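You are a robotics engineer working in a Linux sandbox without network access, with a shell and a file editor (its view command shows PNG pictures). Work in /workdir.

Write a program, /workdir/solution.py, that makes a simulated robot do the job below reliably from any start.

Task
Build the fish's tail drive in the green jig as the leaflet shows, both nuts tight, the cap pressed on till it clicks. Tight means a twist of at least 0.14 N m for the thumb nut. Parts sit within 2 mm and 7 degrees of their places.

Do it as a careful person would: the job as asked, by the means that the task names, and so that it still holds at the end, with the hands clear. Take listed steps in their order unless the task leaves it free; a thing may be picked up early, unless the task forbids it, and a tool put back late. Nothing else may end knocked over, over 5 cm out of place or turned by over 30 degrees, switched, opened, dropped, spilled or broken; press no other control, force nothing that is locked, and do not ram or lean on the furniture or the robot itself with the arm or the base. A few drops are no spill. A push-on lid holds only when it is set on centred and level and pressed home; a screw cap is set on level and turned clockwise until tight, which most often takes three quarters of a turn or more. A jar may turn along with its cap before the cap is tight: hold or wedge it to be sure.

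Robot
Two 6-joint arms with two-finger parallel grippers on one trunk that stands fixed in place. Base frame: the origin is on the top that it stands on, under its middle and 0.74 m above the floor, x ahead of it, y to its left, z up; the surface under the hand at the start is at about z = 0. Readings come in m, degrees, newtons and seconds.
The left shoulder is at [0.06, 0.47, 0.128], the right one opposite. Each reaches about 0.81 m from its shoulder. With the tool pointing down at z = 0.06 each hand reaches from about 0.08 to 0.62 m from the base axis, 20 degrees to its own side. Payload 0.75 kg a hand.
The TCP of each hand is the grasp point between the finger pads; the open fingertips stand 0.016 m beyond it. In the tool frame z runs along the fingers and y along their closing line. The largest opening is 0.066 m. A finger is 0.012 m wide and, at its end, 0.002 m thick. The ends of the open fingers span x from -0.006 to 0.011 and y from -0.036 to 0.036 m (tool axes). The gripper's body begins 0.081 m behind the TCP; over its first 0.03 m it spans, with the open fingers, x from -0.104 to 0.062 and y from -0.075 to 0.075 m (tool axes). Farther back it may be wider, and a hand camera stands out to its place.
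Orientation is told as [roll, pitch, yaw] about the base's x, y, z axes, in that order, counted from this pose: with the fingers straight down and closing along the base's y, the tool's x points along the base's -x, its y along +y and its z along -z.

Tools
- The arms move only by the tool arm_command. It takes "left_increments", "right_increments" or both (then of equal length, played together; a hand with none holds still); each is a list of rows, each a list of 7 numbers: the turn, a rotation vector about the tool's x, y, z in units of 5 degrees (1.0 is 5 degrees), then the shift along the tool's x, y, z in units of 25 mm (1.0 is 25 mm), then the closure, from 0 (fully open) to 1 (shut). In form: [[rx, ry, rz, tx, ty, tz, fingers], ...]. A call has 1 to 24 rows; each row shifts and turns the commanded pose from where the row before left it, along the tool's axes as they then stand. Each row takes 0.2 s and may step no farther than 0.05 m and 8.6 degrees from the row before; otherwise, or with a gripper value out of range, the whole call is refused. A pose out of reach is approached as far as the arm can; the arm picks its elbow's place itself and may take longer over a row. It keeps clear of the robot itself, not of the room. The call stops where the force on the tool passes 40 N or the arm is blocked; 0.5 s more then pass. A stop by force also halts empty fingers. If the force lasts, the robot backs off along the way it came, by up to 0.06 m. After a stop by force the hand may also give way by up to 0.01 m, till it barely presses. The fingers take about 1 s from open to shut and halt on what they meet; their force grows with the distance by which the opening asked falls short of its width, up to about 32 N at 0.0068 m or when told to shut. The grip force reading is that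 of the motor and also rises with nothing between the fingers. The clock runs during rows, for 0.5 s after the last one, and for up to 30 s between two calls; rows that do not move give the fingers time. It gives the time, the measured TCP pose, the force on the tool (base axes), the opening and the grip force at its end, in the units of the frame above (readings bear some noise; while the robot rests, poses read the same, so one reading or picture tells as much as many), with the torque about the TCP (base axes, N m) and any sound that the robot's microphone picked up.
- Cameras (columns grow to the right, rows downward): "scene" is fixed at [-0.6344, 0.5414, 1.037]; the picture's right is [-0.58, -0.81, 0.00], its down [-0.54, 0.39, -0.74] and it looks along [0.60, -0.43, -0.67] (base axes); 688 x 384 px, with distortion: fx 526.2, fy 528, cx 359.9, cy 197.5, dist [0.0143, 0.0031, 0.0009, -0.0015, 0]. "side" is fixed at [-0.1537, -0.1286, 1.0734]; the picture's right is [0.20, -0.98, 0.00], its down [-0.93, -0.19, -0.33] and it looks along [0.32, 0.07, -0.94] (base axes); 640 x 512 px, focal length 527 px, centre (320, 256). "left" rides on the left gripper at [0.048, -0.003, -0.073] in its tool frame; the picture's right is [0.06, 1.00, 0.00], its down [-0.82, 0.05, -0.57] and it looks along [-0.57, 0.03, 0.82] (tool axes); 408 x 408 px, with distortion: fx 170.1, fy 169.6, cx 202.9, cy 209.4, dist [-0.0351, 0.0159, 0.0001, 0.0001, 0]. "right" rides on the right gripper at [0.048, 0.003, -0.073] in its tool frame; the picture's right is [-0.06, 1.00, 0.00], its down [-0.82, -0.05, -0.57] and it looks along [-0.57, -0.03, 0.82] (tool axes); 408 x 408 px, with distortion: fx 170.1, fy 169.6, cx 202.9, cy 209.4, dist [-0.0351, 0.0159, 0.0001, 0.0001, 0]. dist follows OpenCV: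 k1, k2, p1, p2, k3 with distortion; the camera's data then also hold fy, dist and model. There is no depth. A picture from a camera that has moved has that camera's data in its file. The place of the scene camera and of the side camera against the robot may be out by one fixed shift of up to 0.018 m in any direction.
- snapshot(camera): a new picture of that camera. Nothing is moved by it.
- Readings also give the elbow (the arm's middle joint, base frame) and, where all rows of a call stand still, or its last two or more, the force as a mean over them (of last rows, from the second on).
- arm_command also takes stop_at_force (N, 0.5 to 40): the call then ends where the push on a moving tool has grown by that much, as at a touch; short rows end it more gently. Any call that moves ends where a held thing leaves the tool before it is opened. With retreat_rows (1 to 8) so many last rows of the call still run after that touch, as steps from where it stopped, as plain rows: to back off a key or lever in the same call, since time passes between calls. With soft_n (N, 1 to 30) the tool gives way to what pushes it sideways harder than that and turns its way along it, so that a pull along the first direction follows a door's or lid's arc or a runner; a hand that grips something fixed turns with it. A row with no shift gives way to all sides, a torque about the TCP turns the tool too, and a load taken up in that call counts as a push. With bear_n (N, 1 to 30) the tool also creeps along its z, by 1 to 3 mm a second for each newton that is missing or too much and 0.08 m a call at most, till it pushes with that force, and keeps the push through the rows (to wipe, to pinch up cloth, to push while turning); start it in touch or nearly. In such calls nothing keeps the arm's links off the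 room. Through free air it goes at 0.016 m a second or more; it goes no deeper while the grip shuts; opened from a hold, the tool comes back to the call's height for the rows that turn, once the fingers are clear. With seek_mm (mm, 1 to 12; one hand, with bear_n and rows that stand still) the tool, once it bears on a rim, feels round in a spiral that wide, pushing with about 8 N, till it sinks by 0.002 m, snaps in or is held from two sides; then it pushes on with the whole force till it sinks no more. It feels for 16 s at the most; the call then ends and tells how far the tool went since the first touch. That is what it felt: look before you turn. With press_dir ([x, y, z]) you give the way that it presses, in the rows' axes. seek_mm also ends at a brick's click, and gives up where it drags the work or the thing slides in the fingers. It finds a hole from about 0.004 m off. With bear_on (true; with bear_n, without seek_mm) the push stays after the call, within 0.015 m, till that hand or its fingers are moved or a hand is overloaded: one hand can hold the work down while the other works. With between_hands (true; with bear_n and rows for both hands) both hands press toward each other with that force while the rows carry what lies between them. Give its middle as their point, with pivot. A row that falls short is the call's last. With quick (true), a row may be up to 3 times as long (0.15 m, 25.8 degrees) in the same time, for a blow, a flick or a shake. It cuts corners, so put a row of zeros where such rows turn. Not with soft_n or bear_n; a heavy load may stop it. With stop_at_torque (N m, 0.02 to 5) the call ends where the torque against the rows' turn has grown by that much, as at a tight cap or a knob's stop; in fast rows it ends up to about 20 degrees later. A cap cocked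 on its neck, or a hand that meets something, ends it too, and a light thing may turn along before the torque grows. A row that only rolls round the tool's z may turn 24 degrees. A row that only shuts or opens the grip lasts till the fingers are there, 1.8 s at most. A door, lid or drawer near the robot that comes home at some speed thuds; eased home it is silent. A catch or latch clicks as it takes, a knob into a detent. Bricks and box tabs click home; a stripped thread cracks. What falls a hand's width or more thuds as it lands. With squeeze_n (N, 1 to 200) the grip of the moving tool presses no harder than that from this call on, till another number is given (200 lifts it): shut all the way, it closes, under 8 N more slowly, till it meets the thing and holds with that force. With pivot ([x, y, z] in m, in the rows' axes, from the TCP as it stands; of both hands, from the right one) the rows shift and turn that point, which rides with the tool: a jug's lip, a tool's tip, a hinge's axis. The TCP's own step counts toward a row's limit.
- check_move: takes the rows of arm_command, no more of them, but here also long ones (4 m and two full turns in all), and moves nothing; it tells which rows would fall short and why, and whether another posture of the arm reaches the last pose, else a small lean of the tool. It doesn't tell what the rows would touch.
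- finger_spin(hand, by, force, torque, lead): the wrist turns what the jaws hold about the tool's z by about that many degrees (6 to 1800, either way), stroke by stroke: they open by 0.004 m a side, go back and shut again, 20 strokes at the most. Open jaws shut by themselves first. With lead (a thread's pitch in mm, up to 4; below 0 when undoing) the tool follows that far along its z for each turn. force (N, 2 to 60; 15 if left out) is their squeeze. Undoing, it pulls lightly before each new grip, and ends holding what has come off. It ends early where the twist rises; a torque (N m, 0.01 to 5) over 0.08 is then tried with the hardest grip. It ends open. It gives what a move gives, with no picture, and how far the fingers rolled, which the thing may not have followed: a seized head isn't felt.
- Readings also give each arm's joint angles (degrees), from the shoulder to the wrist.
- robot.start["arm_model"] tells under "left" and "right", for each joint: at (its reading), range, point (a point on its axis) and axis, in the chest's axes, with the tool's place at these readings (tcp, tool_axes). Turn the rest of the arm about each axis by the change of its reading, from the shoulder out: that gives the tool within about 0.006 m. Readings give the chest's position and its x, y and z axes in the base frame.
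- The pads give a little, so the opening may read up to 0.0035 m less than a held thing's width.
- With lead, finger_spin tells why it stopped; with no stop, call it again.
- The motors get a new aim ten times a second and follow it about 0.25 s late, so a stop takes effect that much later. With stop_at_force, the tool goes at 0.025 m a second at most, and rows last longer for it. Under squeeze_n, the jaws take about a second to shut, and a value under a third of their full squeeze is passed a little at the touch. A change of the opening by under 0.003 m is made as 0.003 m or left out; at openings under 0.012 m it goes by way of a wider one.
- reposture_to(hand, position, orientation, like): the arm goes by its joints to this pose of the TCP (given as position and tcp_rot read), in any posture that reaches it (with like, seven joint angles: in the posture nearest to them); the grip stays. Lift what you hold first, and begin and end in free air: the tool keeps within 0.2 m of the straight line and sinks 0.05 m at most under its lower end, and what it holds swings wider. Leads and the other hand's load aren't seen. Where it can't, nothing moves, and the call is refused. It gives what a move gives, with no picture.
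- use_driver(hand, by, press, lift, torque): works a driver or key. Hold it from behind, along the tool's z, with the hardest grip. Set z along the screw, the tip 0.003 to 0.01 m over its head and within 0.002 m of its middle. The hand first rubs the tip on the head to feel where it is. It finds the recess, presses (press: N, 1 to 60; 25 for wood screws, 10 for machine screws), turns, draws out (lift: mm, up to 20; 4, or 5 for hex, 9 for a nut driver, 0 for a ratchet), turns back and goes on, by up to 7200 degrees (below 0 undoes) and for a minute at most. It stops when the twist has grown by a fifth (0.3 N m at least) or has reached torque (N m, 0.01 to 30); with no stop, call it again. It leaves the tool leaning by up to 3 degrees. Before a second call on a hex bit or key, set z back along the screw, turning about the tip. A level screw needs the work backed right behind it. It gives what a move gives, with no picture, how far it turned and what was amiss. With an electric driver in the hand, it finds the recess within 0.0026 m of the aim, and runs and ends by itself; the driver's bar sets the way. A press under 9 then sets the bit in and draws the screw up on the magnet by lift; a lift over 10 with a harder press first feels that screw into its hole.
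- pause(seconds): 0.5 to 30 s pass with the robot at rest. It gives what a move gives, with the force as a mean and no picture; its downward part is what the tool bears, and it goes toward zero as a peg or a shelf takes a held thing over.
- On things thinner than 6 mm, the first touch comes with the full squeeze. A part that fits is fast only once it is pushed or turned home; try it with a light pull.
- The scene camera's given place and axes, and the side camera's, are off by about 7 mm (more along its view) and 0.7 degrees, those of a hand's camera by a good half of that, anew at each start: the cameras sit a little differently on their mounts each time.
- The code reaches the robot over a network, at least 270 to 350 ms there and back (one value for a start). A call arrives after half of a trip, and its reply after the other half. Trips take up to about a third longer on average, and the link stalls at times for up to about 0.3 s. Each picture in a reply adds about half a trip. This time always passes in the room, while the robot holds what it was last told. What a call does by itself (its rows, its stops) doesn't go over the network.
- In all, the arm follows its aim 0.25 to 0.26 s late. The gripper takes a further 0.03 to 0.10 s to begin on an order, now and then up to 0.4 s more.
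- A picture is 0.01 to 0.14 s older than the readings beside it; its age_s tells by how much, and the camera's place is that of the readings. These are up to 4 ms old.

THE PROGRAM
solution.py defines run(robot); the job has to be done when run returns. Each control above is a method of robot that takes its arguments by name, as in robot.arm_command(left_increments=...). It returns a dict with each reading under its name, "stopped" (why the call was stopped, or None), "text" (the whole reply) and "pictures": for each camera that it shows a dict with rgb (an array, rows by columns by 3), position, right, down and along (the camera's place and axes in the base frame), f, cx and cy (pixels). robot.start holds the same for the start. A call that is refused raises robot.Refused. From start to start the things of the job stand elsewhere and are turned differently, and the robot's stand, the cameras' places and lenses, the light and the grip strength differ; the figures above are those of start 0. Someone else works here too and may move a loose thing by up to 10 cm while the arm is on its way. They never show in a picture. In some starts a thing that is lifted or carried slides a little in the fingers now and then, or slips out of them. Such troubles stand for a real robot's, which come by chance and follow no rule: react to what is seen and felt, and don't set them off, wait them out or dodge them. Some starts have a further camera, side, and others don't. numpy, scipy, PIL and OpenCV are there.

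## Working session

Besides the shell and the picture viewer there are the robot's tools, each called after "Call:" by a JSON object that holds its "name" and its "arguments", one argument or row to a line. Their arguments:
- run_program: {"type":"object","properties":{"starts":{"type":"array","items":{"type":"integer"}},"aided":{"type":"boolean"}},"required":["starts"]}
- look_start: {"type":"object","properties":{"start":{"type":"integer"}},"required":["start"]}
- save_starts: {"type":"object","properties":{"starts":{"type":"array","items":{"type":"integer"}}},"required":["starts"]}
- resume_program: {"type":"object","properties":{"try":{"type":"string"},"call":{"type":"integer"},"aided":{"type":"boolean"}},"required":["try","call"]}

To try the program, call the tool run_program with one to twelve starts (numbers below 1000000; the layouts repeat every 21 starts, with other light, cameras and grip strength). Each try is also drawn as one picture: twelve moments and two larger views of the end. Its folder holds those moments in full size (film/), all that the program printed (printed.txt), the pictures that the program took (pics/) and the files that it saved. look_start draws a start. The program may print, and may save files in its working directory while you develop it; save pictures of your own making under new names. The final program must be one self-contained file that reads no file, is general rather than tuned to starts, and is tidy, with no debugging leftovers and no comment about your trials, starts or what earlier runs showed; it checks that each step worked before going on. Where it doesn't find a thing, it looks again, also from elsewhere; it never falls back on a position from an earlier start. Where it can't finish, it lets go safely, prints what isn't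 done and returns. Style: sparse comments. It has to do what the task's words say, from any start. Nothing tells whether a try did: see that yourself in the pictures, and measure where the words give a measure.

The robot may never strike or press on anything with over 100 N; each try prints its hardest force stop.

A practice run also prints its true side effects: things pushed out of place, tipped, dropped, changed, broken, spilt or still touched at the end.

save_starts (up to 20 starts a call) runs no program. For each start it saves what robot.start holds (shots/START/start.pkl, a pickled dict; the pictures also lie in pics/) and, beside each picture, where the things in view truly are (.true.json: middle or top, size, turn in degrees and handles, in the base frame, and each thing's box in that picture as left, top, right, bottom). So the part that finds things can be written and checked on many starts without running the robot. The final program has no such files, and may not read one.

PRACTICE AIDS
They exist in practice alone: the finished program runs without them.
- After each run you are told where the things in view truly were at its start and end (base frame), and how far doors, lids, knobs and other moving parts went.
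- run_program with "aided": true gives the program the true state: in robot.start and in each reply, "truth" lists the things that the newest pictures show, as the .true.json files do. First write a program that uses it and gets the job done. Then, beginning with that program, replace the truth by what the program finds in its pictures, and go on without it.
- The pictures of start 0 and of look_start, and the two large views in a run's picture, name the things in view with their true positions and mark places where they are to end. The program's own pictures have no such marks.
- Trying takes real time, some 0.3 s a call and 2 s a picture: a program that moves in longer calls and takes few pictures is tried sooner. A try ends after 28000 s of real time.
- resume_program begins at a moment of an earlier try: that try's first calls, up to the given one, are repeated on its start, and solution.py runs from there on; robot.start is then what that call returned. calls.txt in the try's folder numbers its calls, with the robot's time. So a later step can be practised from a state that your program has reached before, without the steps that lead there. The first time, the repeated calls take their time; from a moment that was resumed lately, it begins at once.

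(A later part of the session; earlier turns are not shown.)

```bash
cd /workdir; cat src/i_space.py src/j_survey.py src/k_find.py
```

```text
# ---------------------------------------------------------------- free space

FLOOR = 0.068
# Rails, hand camera, rear bracket and wrist, as corners in the tool frame.
HAND = [(-32, -77, -112, 32, 77, -79), (25, -15, -100, 63, 15, -62), (-106, -28, -170, -20, 28, -92),
        (-35, -35, -230, 35, 35, -110)]
FINGER = [(-4.5, 0, 8, 10, 5, 16), (-8, 0, -2, 12, 9.5, 8), (-13, 0, -16, 15, 16, -2), (-21, 0, -38, 19, 26, -16),
          (-26, 4, -84, 28, 26, -38)]


def box_distance(points, low, high):
    outside = np.maximum(np.maximum(low[:, None] - points, points - high[:, None]), 0)
    return np.sqrt((outside ** 2).sum(2).min()) if len(points) else 1.0


def line_distance(points, a, b):
    along = np.clip((points - a) @ (b - a) / ((b - a) @ (b - a)), 0, 1)
    return np.sqrt(((points - a - along[:, None] * (b - a)) ** 2).sum(1).min())


class Space:
    """Clearance of one arm, with its jaws at some gap and what they hold, from a cloud of obstacles."""

    def __init__(self, arm, clouds, gap, load=None):
        self.arm, self.load = arm, load
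        other = arm.rig.other(arm)
        T, _, joints = other.chain.links(other.q)
        limbs = [np.linspace(a, b, 12) for a, b in zip(joints[1:], [*joints[2:], T[:3, 3]])]
        self.limbs = np.concatenate(limbs)
        self.points = np.concatenate(clouds)
        off_base = np.linalg.norm(self.points[:, :2] - arm.chain.base[:2], axis=1) > 0.08
        self.tall = self.points[(self.points[:, 2] > 0.08) & off_base]
        fingers = np.array(FINGER) * MM + np.array([0, 1, 0, 0, 1, 0]) * gap / 2
        boxes = np.concatenate([np.array(HAND) * MM, fingers, fingers[:, [0, 4, 2, 3, 1, 5]] * [1, -1, 1, 1, -1, 1]])
        self.low, self.high = boxes[:, :3], boxes[:, 3:]

    def alone(self):
        """The same with empty jaws, once the other arm is out of the way."""
        self.limbs, self.load = self.limbs[:1], None
        return self

    def clearance(self, q):
        T, _, joints = self.arm.chain.links(q + self.arm.errors[:6])
        local = apply(inv(T), self.points)
        near = local[(np.abs(local[:, :2]) < 0.16).all(1) & (local[:, 2] < 0.06)]
        gaps = [box_distance(near, self.low, self.high),
                box_distance(apply(inv(T), self.limbs), self.low, self.high) - 0.11,
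                line_distance(self.tall, joints[1], joints[2]) - 0.055,
                line_distance(self.tall, joints[2], joints[4]) - 0.035]
        if self.load:
            mesh, grip = self.load
            gaps.append(box_distance(apply(inv(grip), local), mesh.low[None], mesh.high[None]))
        return min(gaps)

    def lowest(self, T):
        ends = [apply(T, [[0, 0.04, TIP], [0, -0.04, TIP]])]
        if self.load:
            ends.append(apply(T @ self.load[1], self.load[0].points))
        return np.concatenate(ends)[:, 2].min()

    def passable(self, q0, q1, margin, floor):
        count = int(np.abs((q1 - q0) * [0.5, 0.5, 0.4, 0.2, 0.2, 0.12]).sum() / 0.015) + 1
        parts = (np.arange(count) + 1) / count
        return all(self.clearance(q) > margin and self.lowest(self.arm.true(q)) > floor
                   for q in (q0 + (q1 - q0) * part for part in parts[np.argsort(parts * 7.3 % 1)]))

    def route(self, q0, q1, margin=0.02):
        """Joint readings that lead from q0 to q1 round the obstacles, or None."""
        margin = min(margin, 0.85 * self.clearance(q0), 0.85 * self.clearance(q1))
        floor = min(FLOOR, *(self.lowest(self.arm.true(q)) for q in (q0, q1))) - 0.006
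        if self.passable(q0, q1, margin, floor):
            return [q1]
        weight = np.array([0.5, 0.4, 0.3, 0.2, 0.2, 0.06])
        random = np.random.default_rng(0)
        trees = [([q0], [-1]), ([q1], [-1])]
        for attempt in range(700):
            q = self.waypoint(q0, q1, random, min(1.0, 0.25 + attempt / 150))
            if q is None or self.clearance(q) < margin:
                continue
            joined = []
            for nodes, parents in trees:
                order = np.argsort([norm((q - node) * weight) for node in nodes])
                parent = next((k for k in order[:3] if self.passable(nodes[k], q, margin, floor)), None)
                if parent is not None:
                    nodes.append(q)
                    parents.append(parent)
                    joined.append(len(nodes) - 1)
            if len(joined) == 2:
                halves = []
                for (nodes, parents), k in zip(trees, joined):
                    halves.append([])
                    while k >= 0:
                        halves[-1].append(nodes[k])
                        k = parents[k]
                return self.shortened(halves[0][::-1] + halves[1][1:], margin, floor)
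        return None

    def waypoint(self, q0, q1, random, stray):
        part = random.choice([0.0, 1.0, random.random(), random.random()])
        q = q0 + (q1 - q0) * part
        q[5] += random.normal() * stray
        T = self.arm.true(q)
        place = T[:3, 3] + np.r_[random.normal(size=2) * 0.1 * stray, random.random() * 0.25 * stray ** 0.5]
        q = self.arm.joints(pointing_down(place, heading(T)), q)
        return q if q is not None and place[2] < 0.32 and q[2] > 0.2 and q[4] > 0.3 else None

    def shortened(self, path, margin, floor):
        kept = [0]
        while kept[-1] < len(path) - 1:
            kept.append(next(k for k in range(len(path) - 1, kept[-1], -1)
                             if k == kept[-1] + 1 or self.passable(path[kept[-1]], path[k], margin, floor)))
        return [path[k] for k in kept[1:]]

    def above(self, T):
        """That pose, lifted to the height for travel."""
        options = [shift(z=max(FLOOR - self.lowest(T), 0) + rise) @ T for rise in np.arange(0, 0.1, 0.01)]
        readings = [self.arm.joints(option) for option in options]
        gaps = np.array([-1 if q is None else min(self.clearance(q), 0.022) for q in readings])
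        return options[np.argmax(gaps > gaps.max() - 0.002)]

    def rise(self):
        arm = self.arm
        over = self.above(arm.tool)
        if over[2, 3] > arm.tool[2, 3] + 0.008:
            arm.straight(over)
        arm.sync()

    def go(self, goal, speed=0.15):
        """Up, across and down to a pose."""
        arm = self.arm
        over = self.above(goal)
        q1 = arm.joints(over)
        if q1 is None:
            raise Trouble(f'out of the {arm.hand} arm\'s reach')
        self.rise()
        path = self.route(arm.q, q1)
        if path is None:
            raise Trouble(f'no way for the {arm.hand} arm')
        for q in path:
            arm.follow([q], speed)
        if over[2, 3] > goal[2, 3] + MM:
            arm.straight(goal)


# ---------------------------------------------------------------- survey

# Places and headings, for the left arm, from which its half of the table is looked at.
STATIONS = [(0.22, 0.39, -90), (0.31, 0.30, -20), (0.22, 0.24, -90), (0.09, 0.22, -175), (0.20, 0.10, -110),
            (0.28, 0.12, 20)]
HIGH = 0.24
HOME = np.array([0.2, 0, 0.13])


def kind(name):
    return name.split()[0]


def parked(arm):
    return norm(arm.tool[:3, 3] - arm.chain.base - HOME) < 0.03


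class Table:
    """Knows where things are, and moves the arms among them."""

    def __init__(self, robot):
        self.rig = Rig(robot)
        self.arms = self.rig.arms
        self.things = {'post': np.eye(4), **{f'foot {arm.hand}': shift(*arm.chain.base[:2]) for arm in self.arms}}
        self.views, self.calibration, self.area, self.upset = [], None, None, set()

    def side(self, arm):
        return np.sign(arm.chain.base[1])

    def clouds(self, without):
        return [apply(T, MESH[kind(name)].cloud) for name, T in self.things.items() if name not in without]

    def space(self, arm, gap=None, without=()):
        name, grip = arm.load or (None, None)
        load = name and (MESH[kind(name)], grip)
        return Space(arm, self.clouds([name, *without]), arm.gap if gap is None else gap, load)

    def park(self, arm):
        if not parked(arm):
            self.space(arm).go(pointing_down(arm.chain.base + HOME, 0), 0.2)

    def use(self, arm):
        self.park(self.rig.other(arm))
        return arm

    def tour(self, arm):
        """Looks over the arm's half of the table, each time from other places."""
        stations, views = np.array(STATIONS), []
        for x, y, yaw in stations + (np.roll(stations, -1, 0) - stations) * (0.4 * arm.tours % 1):
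            goal = pointing_down((x, self.side(arm) * y, HIGH), self.side(arm) * yaw * DEG)
            q, space = arm.joints(goal), self.space(arm)
            if q is not None and space.clearance(q) > 0.015:
                space.go(goal, 0.2)
                views.append(look(arm))
        arm.tours += 1
        self.views += views
        return views

    def find_jig(self, view):
        mesh, best = MESH['jig'], None
        for spots, area in blobs(view, 'green', 0.01):
            if 0.005 < area < 0.025 and norm(spots.mean(0)) < 0.36:
                long = np.linalg.eigh(np.cov(spots.T))[1][:, 1]
                guess = flat(*spots.mean(0), 0, np.arctan2(long[1], long[0]))
                sighting = self.sight_jig(view, search(view, mesh, guess, 0.03, 60 * DEG)[0][1], doubt(15, 15, 3, 3))
                if sighting and (not best or sighting.share() > best.share()):
                    best = sighting
        return best

    def sight_jig(self, view, T, sigma):
        body = Body(MESH['jig'], T)
        if visible(view, body) < 0.45:
            return None
        sighting = Sighting(view, [body], tool=sigma, coarse=coarse_scales(view, body), scales=(3, 2, 1))
        return sighting if sighting.share() > 0.5 else None

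    def calibrate_by(self, view):
        """Adds a view of the empty jig to the calibration."""
        known = self.calibration
        sigma = known and known.tool_doubt(view.arm, view.q)
        if known and norm(sigma[3:]) < 1.5 * DEG:
            sighting = self.sight_jig(register(view), known.jig, 3 * sigma)
        else:
            sighting = self.find_jig(register(view))
        if sighting:
            jig = sighting.bodies[0].pose
            self.calibration = known = known or Calibration(self.arms, jig)
            known.add(sighting, jig @ flat(0, 0, 0, np.pi * (abs(wrap(yaw_of(jig) - yaw_of(known.jig))) > np.pi / 2)))
            known.solve()
            self.things['jig'] = known.jig
        return sighting

    def survey(self):
        for arm in self.arms:
            arm.sync()
            out = arm.tool[:2, 3] - arm.chain.base[:2]
            place = arm.chain.base[:2] + out * min(1, 0.45 / norm(out))
            self.space(arm).go(pointing_down((*place, HIGH), heading(arm.tool)))
        for arm in self.arms[::-1]:
            views = self.tour(self.use(arm))
            calibrate_camera(arm, views[:4])
            arm.table = table_tone([register(view) for view in views])
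            for view in views[::-1]:
                self.calibrate_by(view)
        if not self.calibration:
            raise Trouble('the jig is nowhere to be seen')

    def circle_jig(self, arm):
        """Close looks at the jig with the wrist turned many ways."""
        jig = self.things['jig'][:3, 3]
        toward = np.arctan2(*(jig - arm.chain.base)[1::-1])
        for angle, z in ((-140, 0.15), (-70, 0.11), (0, 0.14), (70, 0.11), (140, 0.15)):
            yaw = toward + angle * DEG
            goal = pointing_down(jig + spin(yaw) @ [0.01, 0, z], yaw)
            q, space = arm.joints(goal), self.space(arm)
            if q is not None and space.clearance(q) > 0.025:
                space.go(goal)
                self.views.append(look(arm))
                self.calibrate_by(self.views[-1])


# ---------------------------------------------------------------- finding things

CELL = 0.008
GRID = np.stack(np.meshgrid(np.arange(-0.45, 0.75, CELL), np.arange(-0.7, 0.7, CELL)), -1)
# Paint, height and area (mm) of its patch, the turn that leaves the part alike, and the least score; big ones first.
SIGNS = dict(chassis=('grey', 6, 8000, 360, 0.47), bridge=('grey', 16, 4000, 360, 0.42),
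             arm=('white', 7, 1600, 180, 0.55), middle=('blue', 5, 800, 0, 0.42), crown=('white', 5, 620, 0, 0.58),
             sector=('red', 8, 520, 360, 0.45), motor=('red', 9, 90, 360, 0.28), cap=('blue', 8, 210, 0, 0.5),
             nut=('brass', 10, 400, 0, 0.24), fin=('orange', 8, 14000, 180, 0.45), stand=('wood', 12, 6500, 180, 0.4))
# How else a part may come to lie: by how many degrees it has tipped, and toward which of its sides.
TUMBLES = dict(crown=[(127, 0), (180, 0)], middle=[(134, 0), (180, 0)], nut=[(90, 0), (180, 0)],
               cap=[(90, 0), (180, 0)], sector=[(94, 75), (94, -75), (116, 0), (125, 180)], arm=[(90, 90)],
               fin=[(92, 90)])
SUPPORTS = dict(bridge='rest', fin='stand')
LOOSE = ['fin', 'chassis', 'bridge', 'arm', 'middle', 'crown', 'sector', 'motor', 'cap', 'nut 1', 'nut 2']


def printed_paper(view):
    light = tones(view.rgb)[..., 2]
    ink = smooth(np.abs(light - smooth(light, 2)) * view.free, 6)
    return paint_map(view, 'white') * np.minimum(ink / 0.025, 1)


def level_share(views, image_of, z):
    """For each cell of a level, the mean of what the views show there."""
    points = np.dstack([GRID, np.full(GRID.shape[:2], z)])
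    found, seen = 0, 0.25
    for view in views:
        local = apply(inv(view.pose), points)
        lookup = np.where(local[..., 2:] > 0.03, view.project(local), -9).clip(-9, 9999).astype(np.float32)
        weight = np.minimum(1, 0.4 / np.linalg.norm(local, axis=2)) ** 3
        found += weight * cv2.remap(smooth(image_of(view), 1.5) * view.free, lookup, None, cv2.INTER_LINEAR)
        seen += weight * cv2.remap(view.free, lookup, None, cv2.INTER_LINEAR)
    return found / seen


def best_stand(layers):
    """Score and pose at which points, given as (map, points) for some levels, gather the most."""
    best = (-9.0, None)
    for yaw in np.arange(0, np.pi, 3 * DEG):
        total = 0
        for image, points in layers:
            cells = np.round(points @ spin(yaw)[:2, :2].T / CELL).astype(int)
            n = np.abs(cells).max()
            kernel = np.zeros((2 * n + 1, 2 * n + 1), np.float32)
            np.add.at(kernel, (cells[:, 1] + n, cells[:, 0] + n), 1 / len(points))
            total = total + cv2.filter2D(image.astype(np.float32), -1, kernel, borderType=cv2.BORDER_CONSTANT)
        _, score, _, (u, v) = cv2.minMaxLoc(total)
        best = best_first([best, (score, flat(*GRID[v, u], 0, yaw))])[0]
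    return best


def find_leaflet(views):
    def rows(y):
        return np.array([(x, k * y) for x in np.linspace(-0.2, 0.2, 21) for k in (-1, 1)])

    def bare(view):
        return paint_map(view, 'table')

    layers = [((level_share(views, printed_paper, z) - 2 * level_share(views, bare, z)) / 5, rows(0.096 - 0.362 * z))
              for z in (0.01, 0.05, 0.1, 0.16, 0.22)]
    return best_stand(layers + [(level_share(views, bare, 0), rows(0.106))])


def find_fin(views):
    layers = [(level_share(views, lambda view: paint_map(view, 'orange'), z + 0.012) / 6,
               np.c_[np.linspace(-1, 1, 15) * (0.027 + 0.42 * z), np.zeros(15)]) for z in np.arange(0.04, 0.15, 0.02)]
    score, T = best_stand(layers)
    return score, shift(z=0.012) @ T


def masked(view, bodies):
    """The view without the places where these bodies, each a (mesh, pose), show."""
    quads = np.concatenate([apply(inv(view.pose) @ T, mesh.faces) for mesh, T in bodies])
    clear = (raster(view, quads, (0, 0, view.w, view.h), 1)[0] == 0).astype(np.float32)
    view = copy.copy(view)
    view.free = view.free * cv2.erode(clear, np.ones((3, 3), np.uint8))
    return view


def postures(name, spot, upset):
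    """Poses of a part over a spot: upright and, if it may have been upset, each other way that it can lie."""
    ways = [(0, 0)] * (name != 'fin') + TUMBLES.get(name, []) * upset
    return [MESH[name].resting(turn([0, tilt * DEG, 0]) @ spin(-side * DEG), spot) for tilt, side in ways]


def sweep_of(name, T):
    """The turn on the table after which a part looks the same again."""
    return SIGNS[name][3] * DEG if abs(T[2, 2]) > 0.95 else 2 * np.pi


def candidates(views, name, upset):
    """Places on the table where that part seems to lie, as (score, pose), the likeliest first."""
    paint, height, usual, _, least = SIGNS[name]
    mesh, seeds, found = MESH[name], [], []
    size = norm(mesh.high[:2] - mesh.low[:2])
    for view in views:
        for spots, area in blobs(view, paint, height * MM):
            spot = spots.mean(0)
            if 0.25 < area / (usual * MM * MM) < 3.5 and -0.2 < spot[0] < 0.65 and abs(spot[1]) < 0.7:
                seeds.append((norm(np.r_[spot, 0] - view.pose[:3, 3]), spot, view))
    for _, spot, view in sorted(seeds, key=cost_of):
        if sum(score > least and norm(apply(T, mesh.middle)[:2] - spot) < 0.015 + size / 3 for score, T in found) < 3:
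            guesses = [shift(z=0.012 * (name == 'bridge')) @ T for T in postures(name, spot, upset)]
            score, T = best_first(search(view, mesh, T, 0.008 + size / 3, sweep_of(name, T))[0] for T in guesses)[0]
            if score > 0.9 * least:
                found.append(confirm(views, name, T))
    return best_first(place for place in found if place[0] > least)


def confirm(views, name, T):
    """Mean score and pose of a part in the views that show that place best."""
    mesh, sweep = MESH[name], min(sweep_of(name, T), 24 * DEG)
    weights = [max(visible(view, Body(mesh, T)) - 0.4, 0) * (0.3 / norm(view.pose[:3, 3] - T[:3, 3])) ** 3
               for view in views]
    votes = [(weights[k], *search(views[k], mesh, T, 0.012, sweep)[0])
             for k in np.argsort(weights)[::-1][:4] if weights[k] > 0.05]
    if not votes:
        return 0.0, T
    score = sum(weight * score for weight, score, _ in votes) / (sum(vote[0] for vote in votes) + 0.05)
    return score, max(votes, key=lambda vote: vote[0] * vote[1] ** 3)[2]


class Finder(Table):
    """Finds the leaflet and the parts."""

    def cleared(self, views, name):
        """The views without the other things that are known."""
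        bodies = [(MESH[kind(other)], T) for other, T in self.things.items() if other not in (name, SUPPORTS.get(name))]
        return [masked(register(view), bodies) for view in views]

    def find(self, name, views):
        views = self.cleared(views, name)
        if name == 'leaflet':
            found = [place for place in [find_leaflet(views)] if place[0] > 0.6]
        elif name == 'fin':
            score, T = find_fin(views)
            standing = [(confirm(views, name, T)[0] + 0.22, T)] if score > 0.25 else []
            found = best_first(standing + candidates(views, name, True))
        else:
            found = candidates(views, kind(name), False) or name in self.upset and candidates(views, kind(name), True) or []
        twins = [T for other, T in self.things.items() if other != name and kind(other) == kind(name)]
        for _, T in found:
            if all(norm(T[:2, 3] - twin[:2, 3]) > 0.018 for twin in twins):
                self.things[name] = T
                if SUPPORTS.get(name) not in self.things:
                    self.note(name, T)
                return True
        return False

    def support(self, name):
        """What a loose part stands on, unless that is the table."""
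        T = self.things.get(name)
        return SUPPORTS.get(name) if T is not None and T[2, 3] > 0.006 and not tumbled(T) else None

    def note(self, name, T):
        self.things[name] = T
        if self.support(name):
            self.things[SUPPORTS[name]] = flat(*T[:2, 3], 0, yaw_of(T))

    def take_stock(self):
        self.survey()
        for name in ('leaflet', 'fin'):
            self.find(name, self.views)
        if 'leaflet' not in self.things:
            raise Trouble('the leaflet is nowhere to be seen')
        for arm in self.arms:
            self.circle_jig(self.use(arm))
        self.things.pop('stand', None)
        for name in LOOSE:
            self.find(name, self.views)
        if 'stand' not in self.things:
            self.find('stand', self.views)
            self.upset.add('fin')
        # Only between the things that stand on it is the table known to be.
        self.area = Delaunay([T[:2, 3] for T in self.things.values()])
```

```bash
cd /workdir; cat src/l_plan.py; cat src/g_arm.py
```

```text
# ---------------------------------------------------------------- grasps

PAD = 3.4 * MM
# The most that the hand can lean with its fingertips at the table.
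LEAN = 38 * DEG
# What it costs to set a part down on the way and take it anew.
DETOUR = 12.0
Grasp = namedtuple('Grasp', 'cost arm hold width')


class Part:
    """How a part is held and where it goes, in mm and degrees.

    seat: x, y, z, turn in the chassis; tips: x, z of the fingertips in the part; entry: height over the seat at which
    it begins to slide on; drop: height from which it may be let go; over: how far something else reaches past the
    entry; ends: half its length, if it has to enter at both ends; alike: the turn that leaves it the same; jaws: how
    far they may be turned from across the chassis; length: its size, if it can be lifted by its ends; waist: x, z
    and width of a round place by which it is taken once it has tumbled, and how far the fingertips reach past that.
    """

    def __init__(self, seat, tips, width, entry, drop, over=0, ends=0, alike=360, flats=True, jaws=90, teeth=0,
                 pad=PAD, length=0, waist=()):
        self.seat = flat(*np.array(seat[:3]) * MM, seat[3] * DEG)
        self.tips = np.array([tips[0], 0, tips[1]]) * MM
        self.width, self.entry, self.drop, self.over = np.array([width, entry, drop, over]) * MM
        self.ends, self.length, self.alike, self.jaws = ends * MM, length * MM, alike * DEG, jaws * DEG
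        self.flats, self.teeth, self.pad, self.waist = flats, teeth, pad, np.array(waist) * MM

    def hold(self, yaw, lean):
        """The tool's pose in the part."""
        tips = self.tips + 5 * MM * abs(np.sin(lean)) * UP
        return pose(spin(yaw) @ DOWN @ turn([0, lean, 0]), tips) @ shift(-self.pad, 0, -TIP)

    def holds(self, lean):
        """All such poses, each with the part's width between the jaws."""
        found = [(self.hold(yaw, lean), self.width) for yaw in np.arange(0, 359, 180 if self.flats else 15) * DEG]
        if self.length:
            found += [(shift(-self.tips[0]) @ self.hold(yaw, lean), self.length) for yaw in (np.pi / 2, -np.pi / 2)]
        return found

    def waist_holds(self, T, lean, yaw=0.0):
        """The same for a part that has tumbled into that pose, with the hand leaning toward its top."""
        x, z, width, depth = self.waist
        headings = [np.arctan2(T[1, 2], T[0, 2])] if T[2, 2] > -0.95 else yaw + np.arange(0, 360, 30) * DEG
        found = []
        for toward, side in itertools.product(headings, {x, -x}):
            place = apply(T, (side, 0, z))
            reach = min(depth, (place[2] - MM - 5 * MM * abs(np.sin(lean))) / np.cos(lean))
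            R = spin(toward + np.pi * (lean < 0)) @ DOWN @ turn([0, lean, 0])
            found.append((inv(T) @ pose(R, place) @ shift(-PAD, 0, reach - TIP), width))
        return found


PARTS = {
    'chassis': Part((0, 0, 0, 0), (0, 2), 52, 5.5, 3, ends=75),
    'crown': Part((-12.5, 0, 4, 0), (0, 7.5), 10.5, 12.2, 10, alike=15, flats=False, jaws=35, teeth=28,
                  waist=(0, 2, 28, 4.5)),
    'motor': Part((-40.9, 0, 4, 0), (-4.9, 3), 20, 7.7, 5, ends=15, length=38.3),
    'middle': Part((7.5, 0, 11.7, 0), (0, 7.5), 10.5, 12, 10, alike=15, flats=False, jaws=35, teeth=32,
                   waist=(0, 2, 32, 4.5)),
    'sector': Part((34.5, 0, 19.3, 0), (0, 8), 12.6, 9.4, 7, flats=False, waist=(0, 12, 12.6, 4)),
    'bridge': Part((0, 0, 28.9, 0), (0, 0), 24, 18, 5, over=6, ends=71),
    'nut 1': Part((-71.1, 0, 40.8, 0), (0, 5), 21, 6.1, 3.6, alike=15, flats=False, pad=0, waist=(0, 10, 21, 4.5)),
    'nut 2': Part((71.1, 0, 40.8, 0), (0, 5), 21, 6.1, 3.6, alike=15, flats=False, pad=0, waist=(0, 10, 21, 4.5)),
    'arm': Part((34.5, 0, 37, 90), (0, 1.5), 16, 6.7, 4.2, over=9, alike=180, waist=(37, 17, 4.3, 4)),
    'cap': Part((34.5, 0, 47, 0), (0, 4), 14, 6, 3.5, alike=15, flats=False, waist=(0, 6.5, 14, 3)),
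    'fin': Part((34.5, 0, 45.5, 90), (0, 88), 3, 14, 7, ends=37, alike=180, waist=(37, 3.5, 11, 2.3)),
}
GEARS = ('crown', 'middle', 'sector')
SWINGING = ('sector', 'arm', 'cap', 'fin')


def opening(width):
    return min(max(width + 0.02, 0.03), OPEN)


def aslant(hold):
    """Whether a part is held from its side."""
    return tumbled(hold @ pose(DOWN))


def seatable(name, hold, width):
    if name == 'fin':
        return tilt_of(hold @ pose(DOWN)) < 60 * DEG
    return width == PARTS[name].width and not aslant(hold)


def righted(name, grip):
    """How a held part is set on the table: as nearly upright as the hand can lean, or flat if it cannot stand."""
    if not aslant(grip):
        return np.eye(4)
    swung = np.arctan2(grip[0, 2], -grip[2, 2])
    lean = np.clip(swung - np.sign(swung) * 92 * DEG * (name == 'fin'), -LEAN, LEAN)
    return MESH[kind(name)].resting(DOWN @ turn([0, lean, 0]) @ grip[:3, :3], np.zeros(2))


def settled(T):
    """The pose that a part takes when it is let go in this one."""
    return flat(*T[:2, 3], 0, yaw_of(T)) if 5 * DEG < tilt_of(T) < 65 * DEG else T


def strain(space, T, spare=1):
    """How awkward that pose is for the arm; infinite where it will not do, with that much room to spare."""
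    chain = space.arm.chain
    wrist = chain.wrist(T)
    slack, out = chain.span - norm(wrist), norm(wrist[:2])
    q = space.arm.joints(T) if slack > 0.009 + 0.003 * spare and out > 0.15 + 0.005 * spare else None
    higher = None if q is None else space.arm.joints(shift(z=0.05) @ T, q)
    if higher is None or abs(q[5]) > (172 - 2 * spare) * DEG or chain.span - norm(wrist + 0.07 * UP) < 0.009 * spare:
        return np.inf
    clearance = min(space.clearance(q), space.clearance(higher), space.clearance((q + higher) / 2))
    if clearance < 0.0005 + 0.0025 * spare:
        return np.inf
    return (3 * max(1 - clearance / 0.02, 0) ** 2 + 3 * max(1 - slack / 0.07, 0) ** 2 + max(1 - (out - 0.155) / 0.04, 0)
            + 0.05 * q[5] ** 2 + max(abs(q[5]) / DEG - 155, 0) ** 2 / 100 + 0.5 * out)


class Planner(Finder):
    """Chooses the arm and the grasp for each part."""

    def __init__(self, robot):
        super().__init__(robot)
        self.built, self.swing, self.spoilt, self.higher = {}, 0.0, [], 0.0
        self.origin, self.loosed, self.fin_home = None, None, None

    def nest(self, jig):
        """The chassis's place in the jig, with its motor end on the left of someone who reads the leaflet."""
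        ahead = self.things['leaflet'][:3, 3] - jig[:3, 3]
        return jig @ flat(0, 0, 0.01, np.pi * (jig[:3, 0] @ np.cross(UP, ahead) > 0))

    def place(self, name):
        """A part's seat in the chassis."""
        return PARTS[name].seat @ flat(0, 0, 0, self.swing * (name in SWINGING))

    def seat(self, name):
        return (self.things['chassis'] if self.built else self.nest(self.things['jig'])) @ self.place(name)

    def work_space(self, arm, name):
        return self.space(arm, PARTS[name].width + 0.012, ['jig', name, *self.built]).alone()

    def seating(self, space, name, hold, spare=1):
        """Strain and turn of the easiest way to set a part, held so, on its seat."""
        part, seat, options = PARTS[name], self.seat(name), [(np.inf, 0.0)]
        for yaw in np.arange(0, 359 * DEG, part.alike):
            T = seat @ flat(0, 0, 0, yaw) @ hold
            if abs(wrap(heading(T) - yaw_of(seat), np.pi)) <= part.jaws + (1 - spare) * 5 * DEG + 1e-6:
                options.append((strain(space, T, spare), yaw))
        return min(options)

    def grasps(self, arm, name, lean):
        part, T, spaces = PARTS[name], self.things[name], {}
        there, seating = self.work_space(arm, name), None
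        holds = part.holds(lean)
        if tumbled(T):
            # Only with its front edge below does a finger clear the fin's bar.
            holds = [hold for way in (-1, 1)[:1 + (name != 'fin')]
                     for hold in part.waist_holds(T, way * (LEAN - abs(lean)))] * bool(lean >= 0)
        for hold, width in holds:
            if width not in spaces:
                spaces[width] = self.space(arm, opening(width), [name, self.support(name)]).alone()
            tried = sum(cost for other, bad, cost in self.spoilt
                        if other is arm and norm(untwist(inv(bad) @ T @ hold) * [9, 9, 9, 1, 1, 1]) < 0.11)
            cost = strain(spaces[width], T @ hold) + tried + (lean / (20 * DEG)) ** 2
            if cost < np.inf:
                if seating is None or part.alike > 90 * DEG:
                    seating = self.seating(there, name, hold)[0] if seatable(name, hold, width) else np.inf
                yield Grasp(cost + min(seating, DETOUR), arm, hold, width)

    def allowed(self, arm, goal):
        """Close to its post or to the arm's own foot, only the robot can tell whether the hand may go there."""
        toward = min(-goal[:2, 3], arm.chain.base[:2] - goal[:2, 3], key=norm)
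        crowded = norm((self.rig.other(arm).tool - goal)[:2, 3]) < 0.25
        if norm(toward) > 0.25 or crowded or arm.reaches(shift(*2.5 * MM * toward / norm(toward)) @ goal):
            return True
        self.spoilt.append([arm, goal, np.inf])
        return False

    def plan(self, name):
        """The best grasp for a loose part."""
        best = Grasp(np.inf, None, None, 0.0)
        for lean in np.array([0, 8, 16, 24, 32]) * DEG:
            if best.cost > 0.5 + (lean / (20 * DEG)) ** 2:
                options = [grasp for arm in self.arms for way in {lean, -lean} for grasp in self.grasps(arm, name, way)]
                best = next((grasp for grasp in sorted(options, key=cost_of)
                             if grasp.cost < best.cost and self.allowed(grasp.arm, self.things[name] @ grasp.hold)), best)
        return best

    def free_places(self, name, rest):
        """Poses on the table, each that one shifted and turned, at which a part lies clear of all else."""
        others = KDTree(np.concatenate(self.clouds([name]))[:, :2])
        for x, y, yaw in np.random.default_rng(0).uniform((0, -0.5, 0), (0.5, 0.5, 2 * np.pi), (4000, 3)):
            outline = apply(flat(x, y, 0, yaw) @ rest, MESH[kind(name)].cloud)
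            if self.area.find_simplex(outline[outline[:, 2] < 0.01, :2]).min() >= 0 \
                    and others.query(outline[:, :2], distance_upper_bound=0.025)[0].min() == np.inf:
                yield flat(x, y, 0, yaw) @ rest

    def berth(self, arm):
        """Where to set the held part down so that it can be taken well: where it came from, or some free place."""
        name, grip = arm.load
        space = self.space(arm, arm.gap + 0.012, [SUPPORTS.get(name)]).alone()

        def effort(T):
            return strain(space, T @ inv(grip), 0.5)

        turns = [0] if aslant(grip) else np.arange(0, 359 * DEG, PARTS[name].alike)
        back = min((self.origin @ flat(0, 0, 0, yaw) for yaw in turns), key=effort)
        options = []
        for T in itertools.chain([back] * (name != 'fin' and not aslant(grip)), self.free_places(name, righted(name, grip))):
            if (cost := effort(T)) < np.inf and self.allowed(arm, T @ inv(grip)):
                self.things[name] = settled(T)
                options.append((cost + self.plan(name).cost, T))
                if min(options, key=cost_of)[0] < 2 + 0.1 * len(options) + 5 * (T is back) + DETOUR * (tilt_of(T) > 95 * DEG):
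                    break
        return min(options, key=cost_of, default=(0, back))[1]


# ---------------------------------------------------------------- arms

OPEN = 66 * MM
TIP = 15.8 * MM
# Spread of an arm's errors: joint offsets, joint sag for each N m, and the tool's pose on the wrist.
ARM_ERRORS = np.r_[np.array([1.5, 1.5, 1.5, 3, 3, 3, 0.001, 0.1, 0.2, 0.7, 0.7, 0.001]) * DEG,
                   np.array([0.5, 0.4, 1.0]) * MM, np.full(3, 0.2 * DEG)]


class Trouble(Exception):
    """A step did not work out."""


class Arm:
    """Tracks the pose an arm was told to hold, and the pose at which its tool truly is."""

    def __init__(self, rig, hand):
        self.rig, self.hand = rig, hand
        start = rig.robot.start
        self.chain = Chain(start['arm_model'][hand], start['chest position'])
        self.errors = np.zeros(18)
        self.take(start)
        self.mount, self.blur, self.table = inv(self.read) @ View(start['pictures'][hand]).given, 0.8, None
        self.closure, self.load, self.width, self.tours = 1 - min(self.gap / OPEN, 1), None, 0.0, 0
        self.lose_aim()

    def take(self, reply):
        angles = Rotation.from_euler('xyz', reply[self.hand + '_tcp_rot'], degrees=True)
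        self.read = pose(angles.as_matrix() @ DOWN, reply[self.hand + '_position'])
        q = np.array(reply[self.hand + '_joint angles'])[JOINTS] * DEG
        exact = self.chain.refine(self.read, q)
        self.q = exact if exact is not None and np.abs(exact - q).max() < DEG else q
        self.gap = reply[self.hand + '_finger_gap']
        self.force = np.array(reply[self.hand + '_ft_force'])
        self.twist = reply[self.hand + '_moment'][2]

    def true(self, q, errors=None):
        errors = self.errors if errors is None else errors
        return self.chain.tool(q + errors[:6] + errors[6:12] * self.chain.torques(q)) @ twist(errors[12:])

    @property
    def tool(self):
        return self.true(self.q)

    def joints(self, goal, near=None):
        """The readings at which the tool truly has that pose, or None."""
        goal = goal @ inv(twist(self.errors[12:]))
        q = self.chain.solve(goal) if near is None else self.chain.refine(goal, near + self.errors[:6])
        if q is None:
            return None
        q = q - self.errors[:6] - self.errors[6:12] * self.chain.torques(q)
        if near is None:
            q[5] = wrap(q[5])
        return q if self.chain.allows(q) else None

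    def lag(self, q, direction):
        """How far each joint's aim leads its reading when it moves that way, or is best left at rest (0)."""
        load = self.chain.torques(q)[1]
        middle = np.array([0, -0.12 - 0.125 * load, -0.45, 0, 0, 0]) * DEG
        width = np.array([0.14, 0.15 + 0.08 * abs(load), 0.42, 0.18, 0.22, 0.25]) * DEG
        return middle + direction * width

    def lose_aim(self):
        measured = 'now the measured one' in (self.rig.reply.get('stopped') or '')
        self.aim_q = self.q + self.lag(self.q, 0) * (not measured)
        self.aim, self.synced = self.chain.tool(self.aim_q), False

    def sync(self):
        """Makes the aim known again by setting it to where the arm rests."""
        if not self.synced:
            self.aim_q = self.q + self.lag(self.q, 0)
            self.aim = self.chain.tool(self.aim_q)
            angles = Rotation.from_matrix(self.aim[:3, :3] @ DOWN).as_euler('xyz', degrees=True)
            self.rig.call('reposture_to', hand=self.hand, position=self.aim[:3, 3].tolist(),
                          orientation=angles.tolist(), like=np.insert(self.q / DEG, 2, 0).tolist())
            self.synced = True

    def rows(self, aims):
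        rows, last = [], self.aim
        for q in aims:
            T = self.chain.tool(q)
            step = untwist(inv(last) @ T)
            rows.append([*(step[3:] / (5 * DEG)).tolist(), *(step[:3] / 0.025).tolist(), float(self.closure)])
            last = T
        return rows

    def send(self, aims, **options):
        """One row for each set of joint aims."""
        for first in range(0, len(aims), 24):
            batch = aims[first:first + 24]
            reply = self.rig.call('arm_command', **{self.hand + '_increments': self.rows(batch)}, **options)
            fault = reply['stopped'] or next((key for key in reply if 'out of reach' in key), None)
            if fault:
                self.lose_aim()
                raise Trouble(f'the {self.hand} arm stopped: {fault}')
            self.aim_q, self.aim = batch[-1], self.chain.tool(batch[-1])

    def paced(self, aims, speed):
        """Rows along joint aims that start and end gently."""
        aims = np.array([self.aim_q, *aims])
        aims = np.concatenate([np.linspace(a, b, int(np.abs(b - a).max() / (4 * DEG)) + 2)[:-1]
                               for a, b in zip(aims, aims[1:])] + [aims[-1:]])
        tools = [self.chain.tool(q) for q in aims]
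        steps = [untwist(inv(a) @ b) for a, b in zip(tools, tools[1:])]
        times = np.cumsum([0] + [max(norm(s[:3]) / (0.2 * speed), norm(s[3:]) / (7.5 * DEG), 1e-9) for s in steps])
        count = int(np.ceil(times[-1])) + (2 if times[-1] > 1 else 0)
        paces = np.minimum(np.minimum(np.arange(count) + 1, count - np.arange(count)) * 0.36, 1)
        at = np.cumsum(paces) / paces.sum() * times[-1]
        return list(np.stack([np.interp(at, times, column) for column in aims.T], 1))

    def follow(self, path, speed=0.15, free=True):
        """Moves through joint readings, leading each joint by its play, and comes to rest."""
        aims, last = [], self.q
        for q in path:
            aims.append(q + self.lag(q, np.clip((q - last) / (0.1 * DEG), -1, 1)))
            last = q
        first = self.q + self.lag(self.q, np.clip((path[0] - self.q) / (0.3 * DEG), -1, 1))
        self.send([first] + self.paced([first] + aims, speed) + [aims[-1], last + self.lag(last, 0)])
        # The aim wanders a little with every call; in free air the readings tell where to.
        drift = self.read[:3, 3] - self.chain.tool(last)[:3, 3]
        if free and norm(drift) < 4 * MM:
            q = self.chain.refine(shift(*drift / 2) @ self.aim, self.aim_q)
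            if q is not None:
                self.aim_q, self.aim = q, self.chain.tool(q)

    def through(self, goals, speed=0.06, free=True):
        """Moves in straight lines through the poses."""
        here, q, path = self.tool, self.q, []
        for goal in goals:
            step = np.r_[goal[:3, 3] - here[:3, 3], turn_vector(goal[:3, :3] @ here[:3, :3].T)]
            count = int(max(norm(step[:3]) / 0.015, norm(step[3:]) / (5 * DEG))) + 1
            for part in np.arange(1, count + 1) / count:
                q = self.joints(pose(turn(step[3:] * part) @ here[:3, :3], here[:3, 3] + step[:3] * part), q)
                if q is None:
                    raise Trouble(f'out of the {self.hand} arm\'s reach')
                path.append(q)
            here = goal
        self.follow(path, speed, free)

    def straight(self, goal, speed=0.06, free=True):
        self.through([goal], speed, free)

    def dither(self, goals):
        """Goes to each of some nearby poses in turn."""
        aims, last = [self.aim_q], self.q
        for goal in goals:
            q = self.joints(goal, last)
            if q is not None:
                aim = q + self.lag(q, np.clip((q - last) / (0.1 * DEG), -1, 1))
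                aims += [*np.linspace(aims[-1], aim, int(np.abs(aim - aims[-1]).sum() / (8 * DEG)) + 2)[1:], aim]
                last = q
        self.send(aims[1:] + [last + self.lag(last, 0)])

    @property
    def rolled(self):
        return self.chain.clockwise * self.aim_q[5]

    def roll(self, angle, step, **options):
        """Turns the wrist alone, clockwise; tells whether it got there."""
        count = int(np.ceil(abs(angle) / step))
        rows = [[0, 0, float(angle / count / (5 * DEG)), 0, 0, 0, self.closure]] * count
        if self.rig.call('arm_command', **{self.hand + '_increments': rows}, **options)['stopped']:
            self.lose_aim()
            return False
        self.aim_q = self.aim_q + [0, 0, 0, 0, 0, self.chain.clockwise * angle]
        self.aim = self.chain.tool(self.aim_q)
        return True

    def feel(self, **options):
        """Leaves it to the robot to press straight down."""
        rows, way = [[0] * 6 + [self.closure]] * 3, (-self.read[2, :3]).tolist()
        self.rig.call('arm_command', **{self.hand + '_increments': rows}, press_dir=way, **options)
        self.lose_aim()
        self.sync()

    def reaches(self, goal):
        """Whether the robot will let the tool come down to that pose."""
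        q = self.joints(goal)
        if q is None:
            return False
        path = [point for point in (self.joints(shift(z=z) @ goal, q) for z in (0.06, 0.03)) if point is not None] + [q]
        rows = self.rows([*np.linspace(self.aim_q, path[0], 5)[1:4], *path])
        text = self.rig.ask('check_move', **{self.hand + '_increments': rows})['text']
        return not any(f'row {k}:' in text for k in (4, 5, 6))

    def miss(self, goal, point=(0, 0, TIP)):
        """The shift of a point of the tool, and the turn, that are still to go."""
        here = self.tool
        return np.r_[apply(goal, point) - apply(here, point), turn_vector(goal[:3, :3] @ here[:3, :3].T)]

    @property
    def holds(self):
        return max(self.width - 4.5 * MM, 1.2 * MM) < self.gap < self.width + 1.5 * MM

    def set_gap(self, gap, **options):
        self.closure = float(np.clip(1 - gap / OPEN, 0, 1))
        self.send([self.aim_q] * 2, **options)


class Rig:
    """The robot's two arms."""

    def __init__(self, robot):
        self.robot, self.reply, self.heard = robot, robot.start, ''
        self.arms = [Arm(self, hand) for hand in ('left', 'right')]

    def ask(self, control, **arguments):
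        try:
            return getattr(self.robot, control)(**arguments)
        except self.robot.Refused as refusal:
            raise Trouble(f'{control} was refused: {refusal}') from None

    def call(self, control, **arguments):
        self.reply = self.ask(control, **arguments)
        for arm in self.arms:
            arm.take(self.reply)
        self.heard += str(self.reply.get('heard') or '')
        return self.reply

    @property
    def clicked(self):
        return 'snap' in self.heard or 'click' in self.heard

    def other(self, arm):
        return self.arms[arm is self.arms[0]]
```

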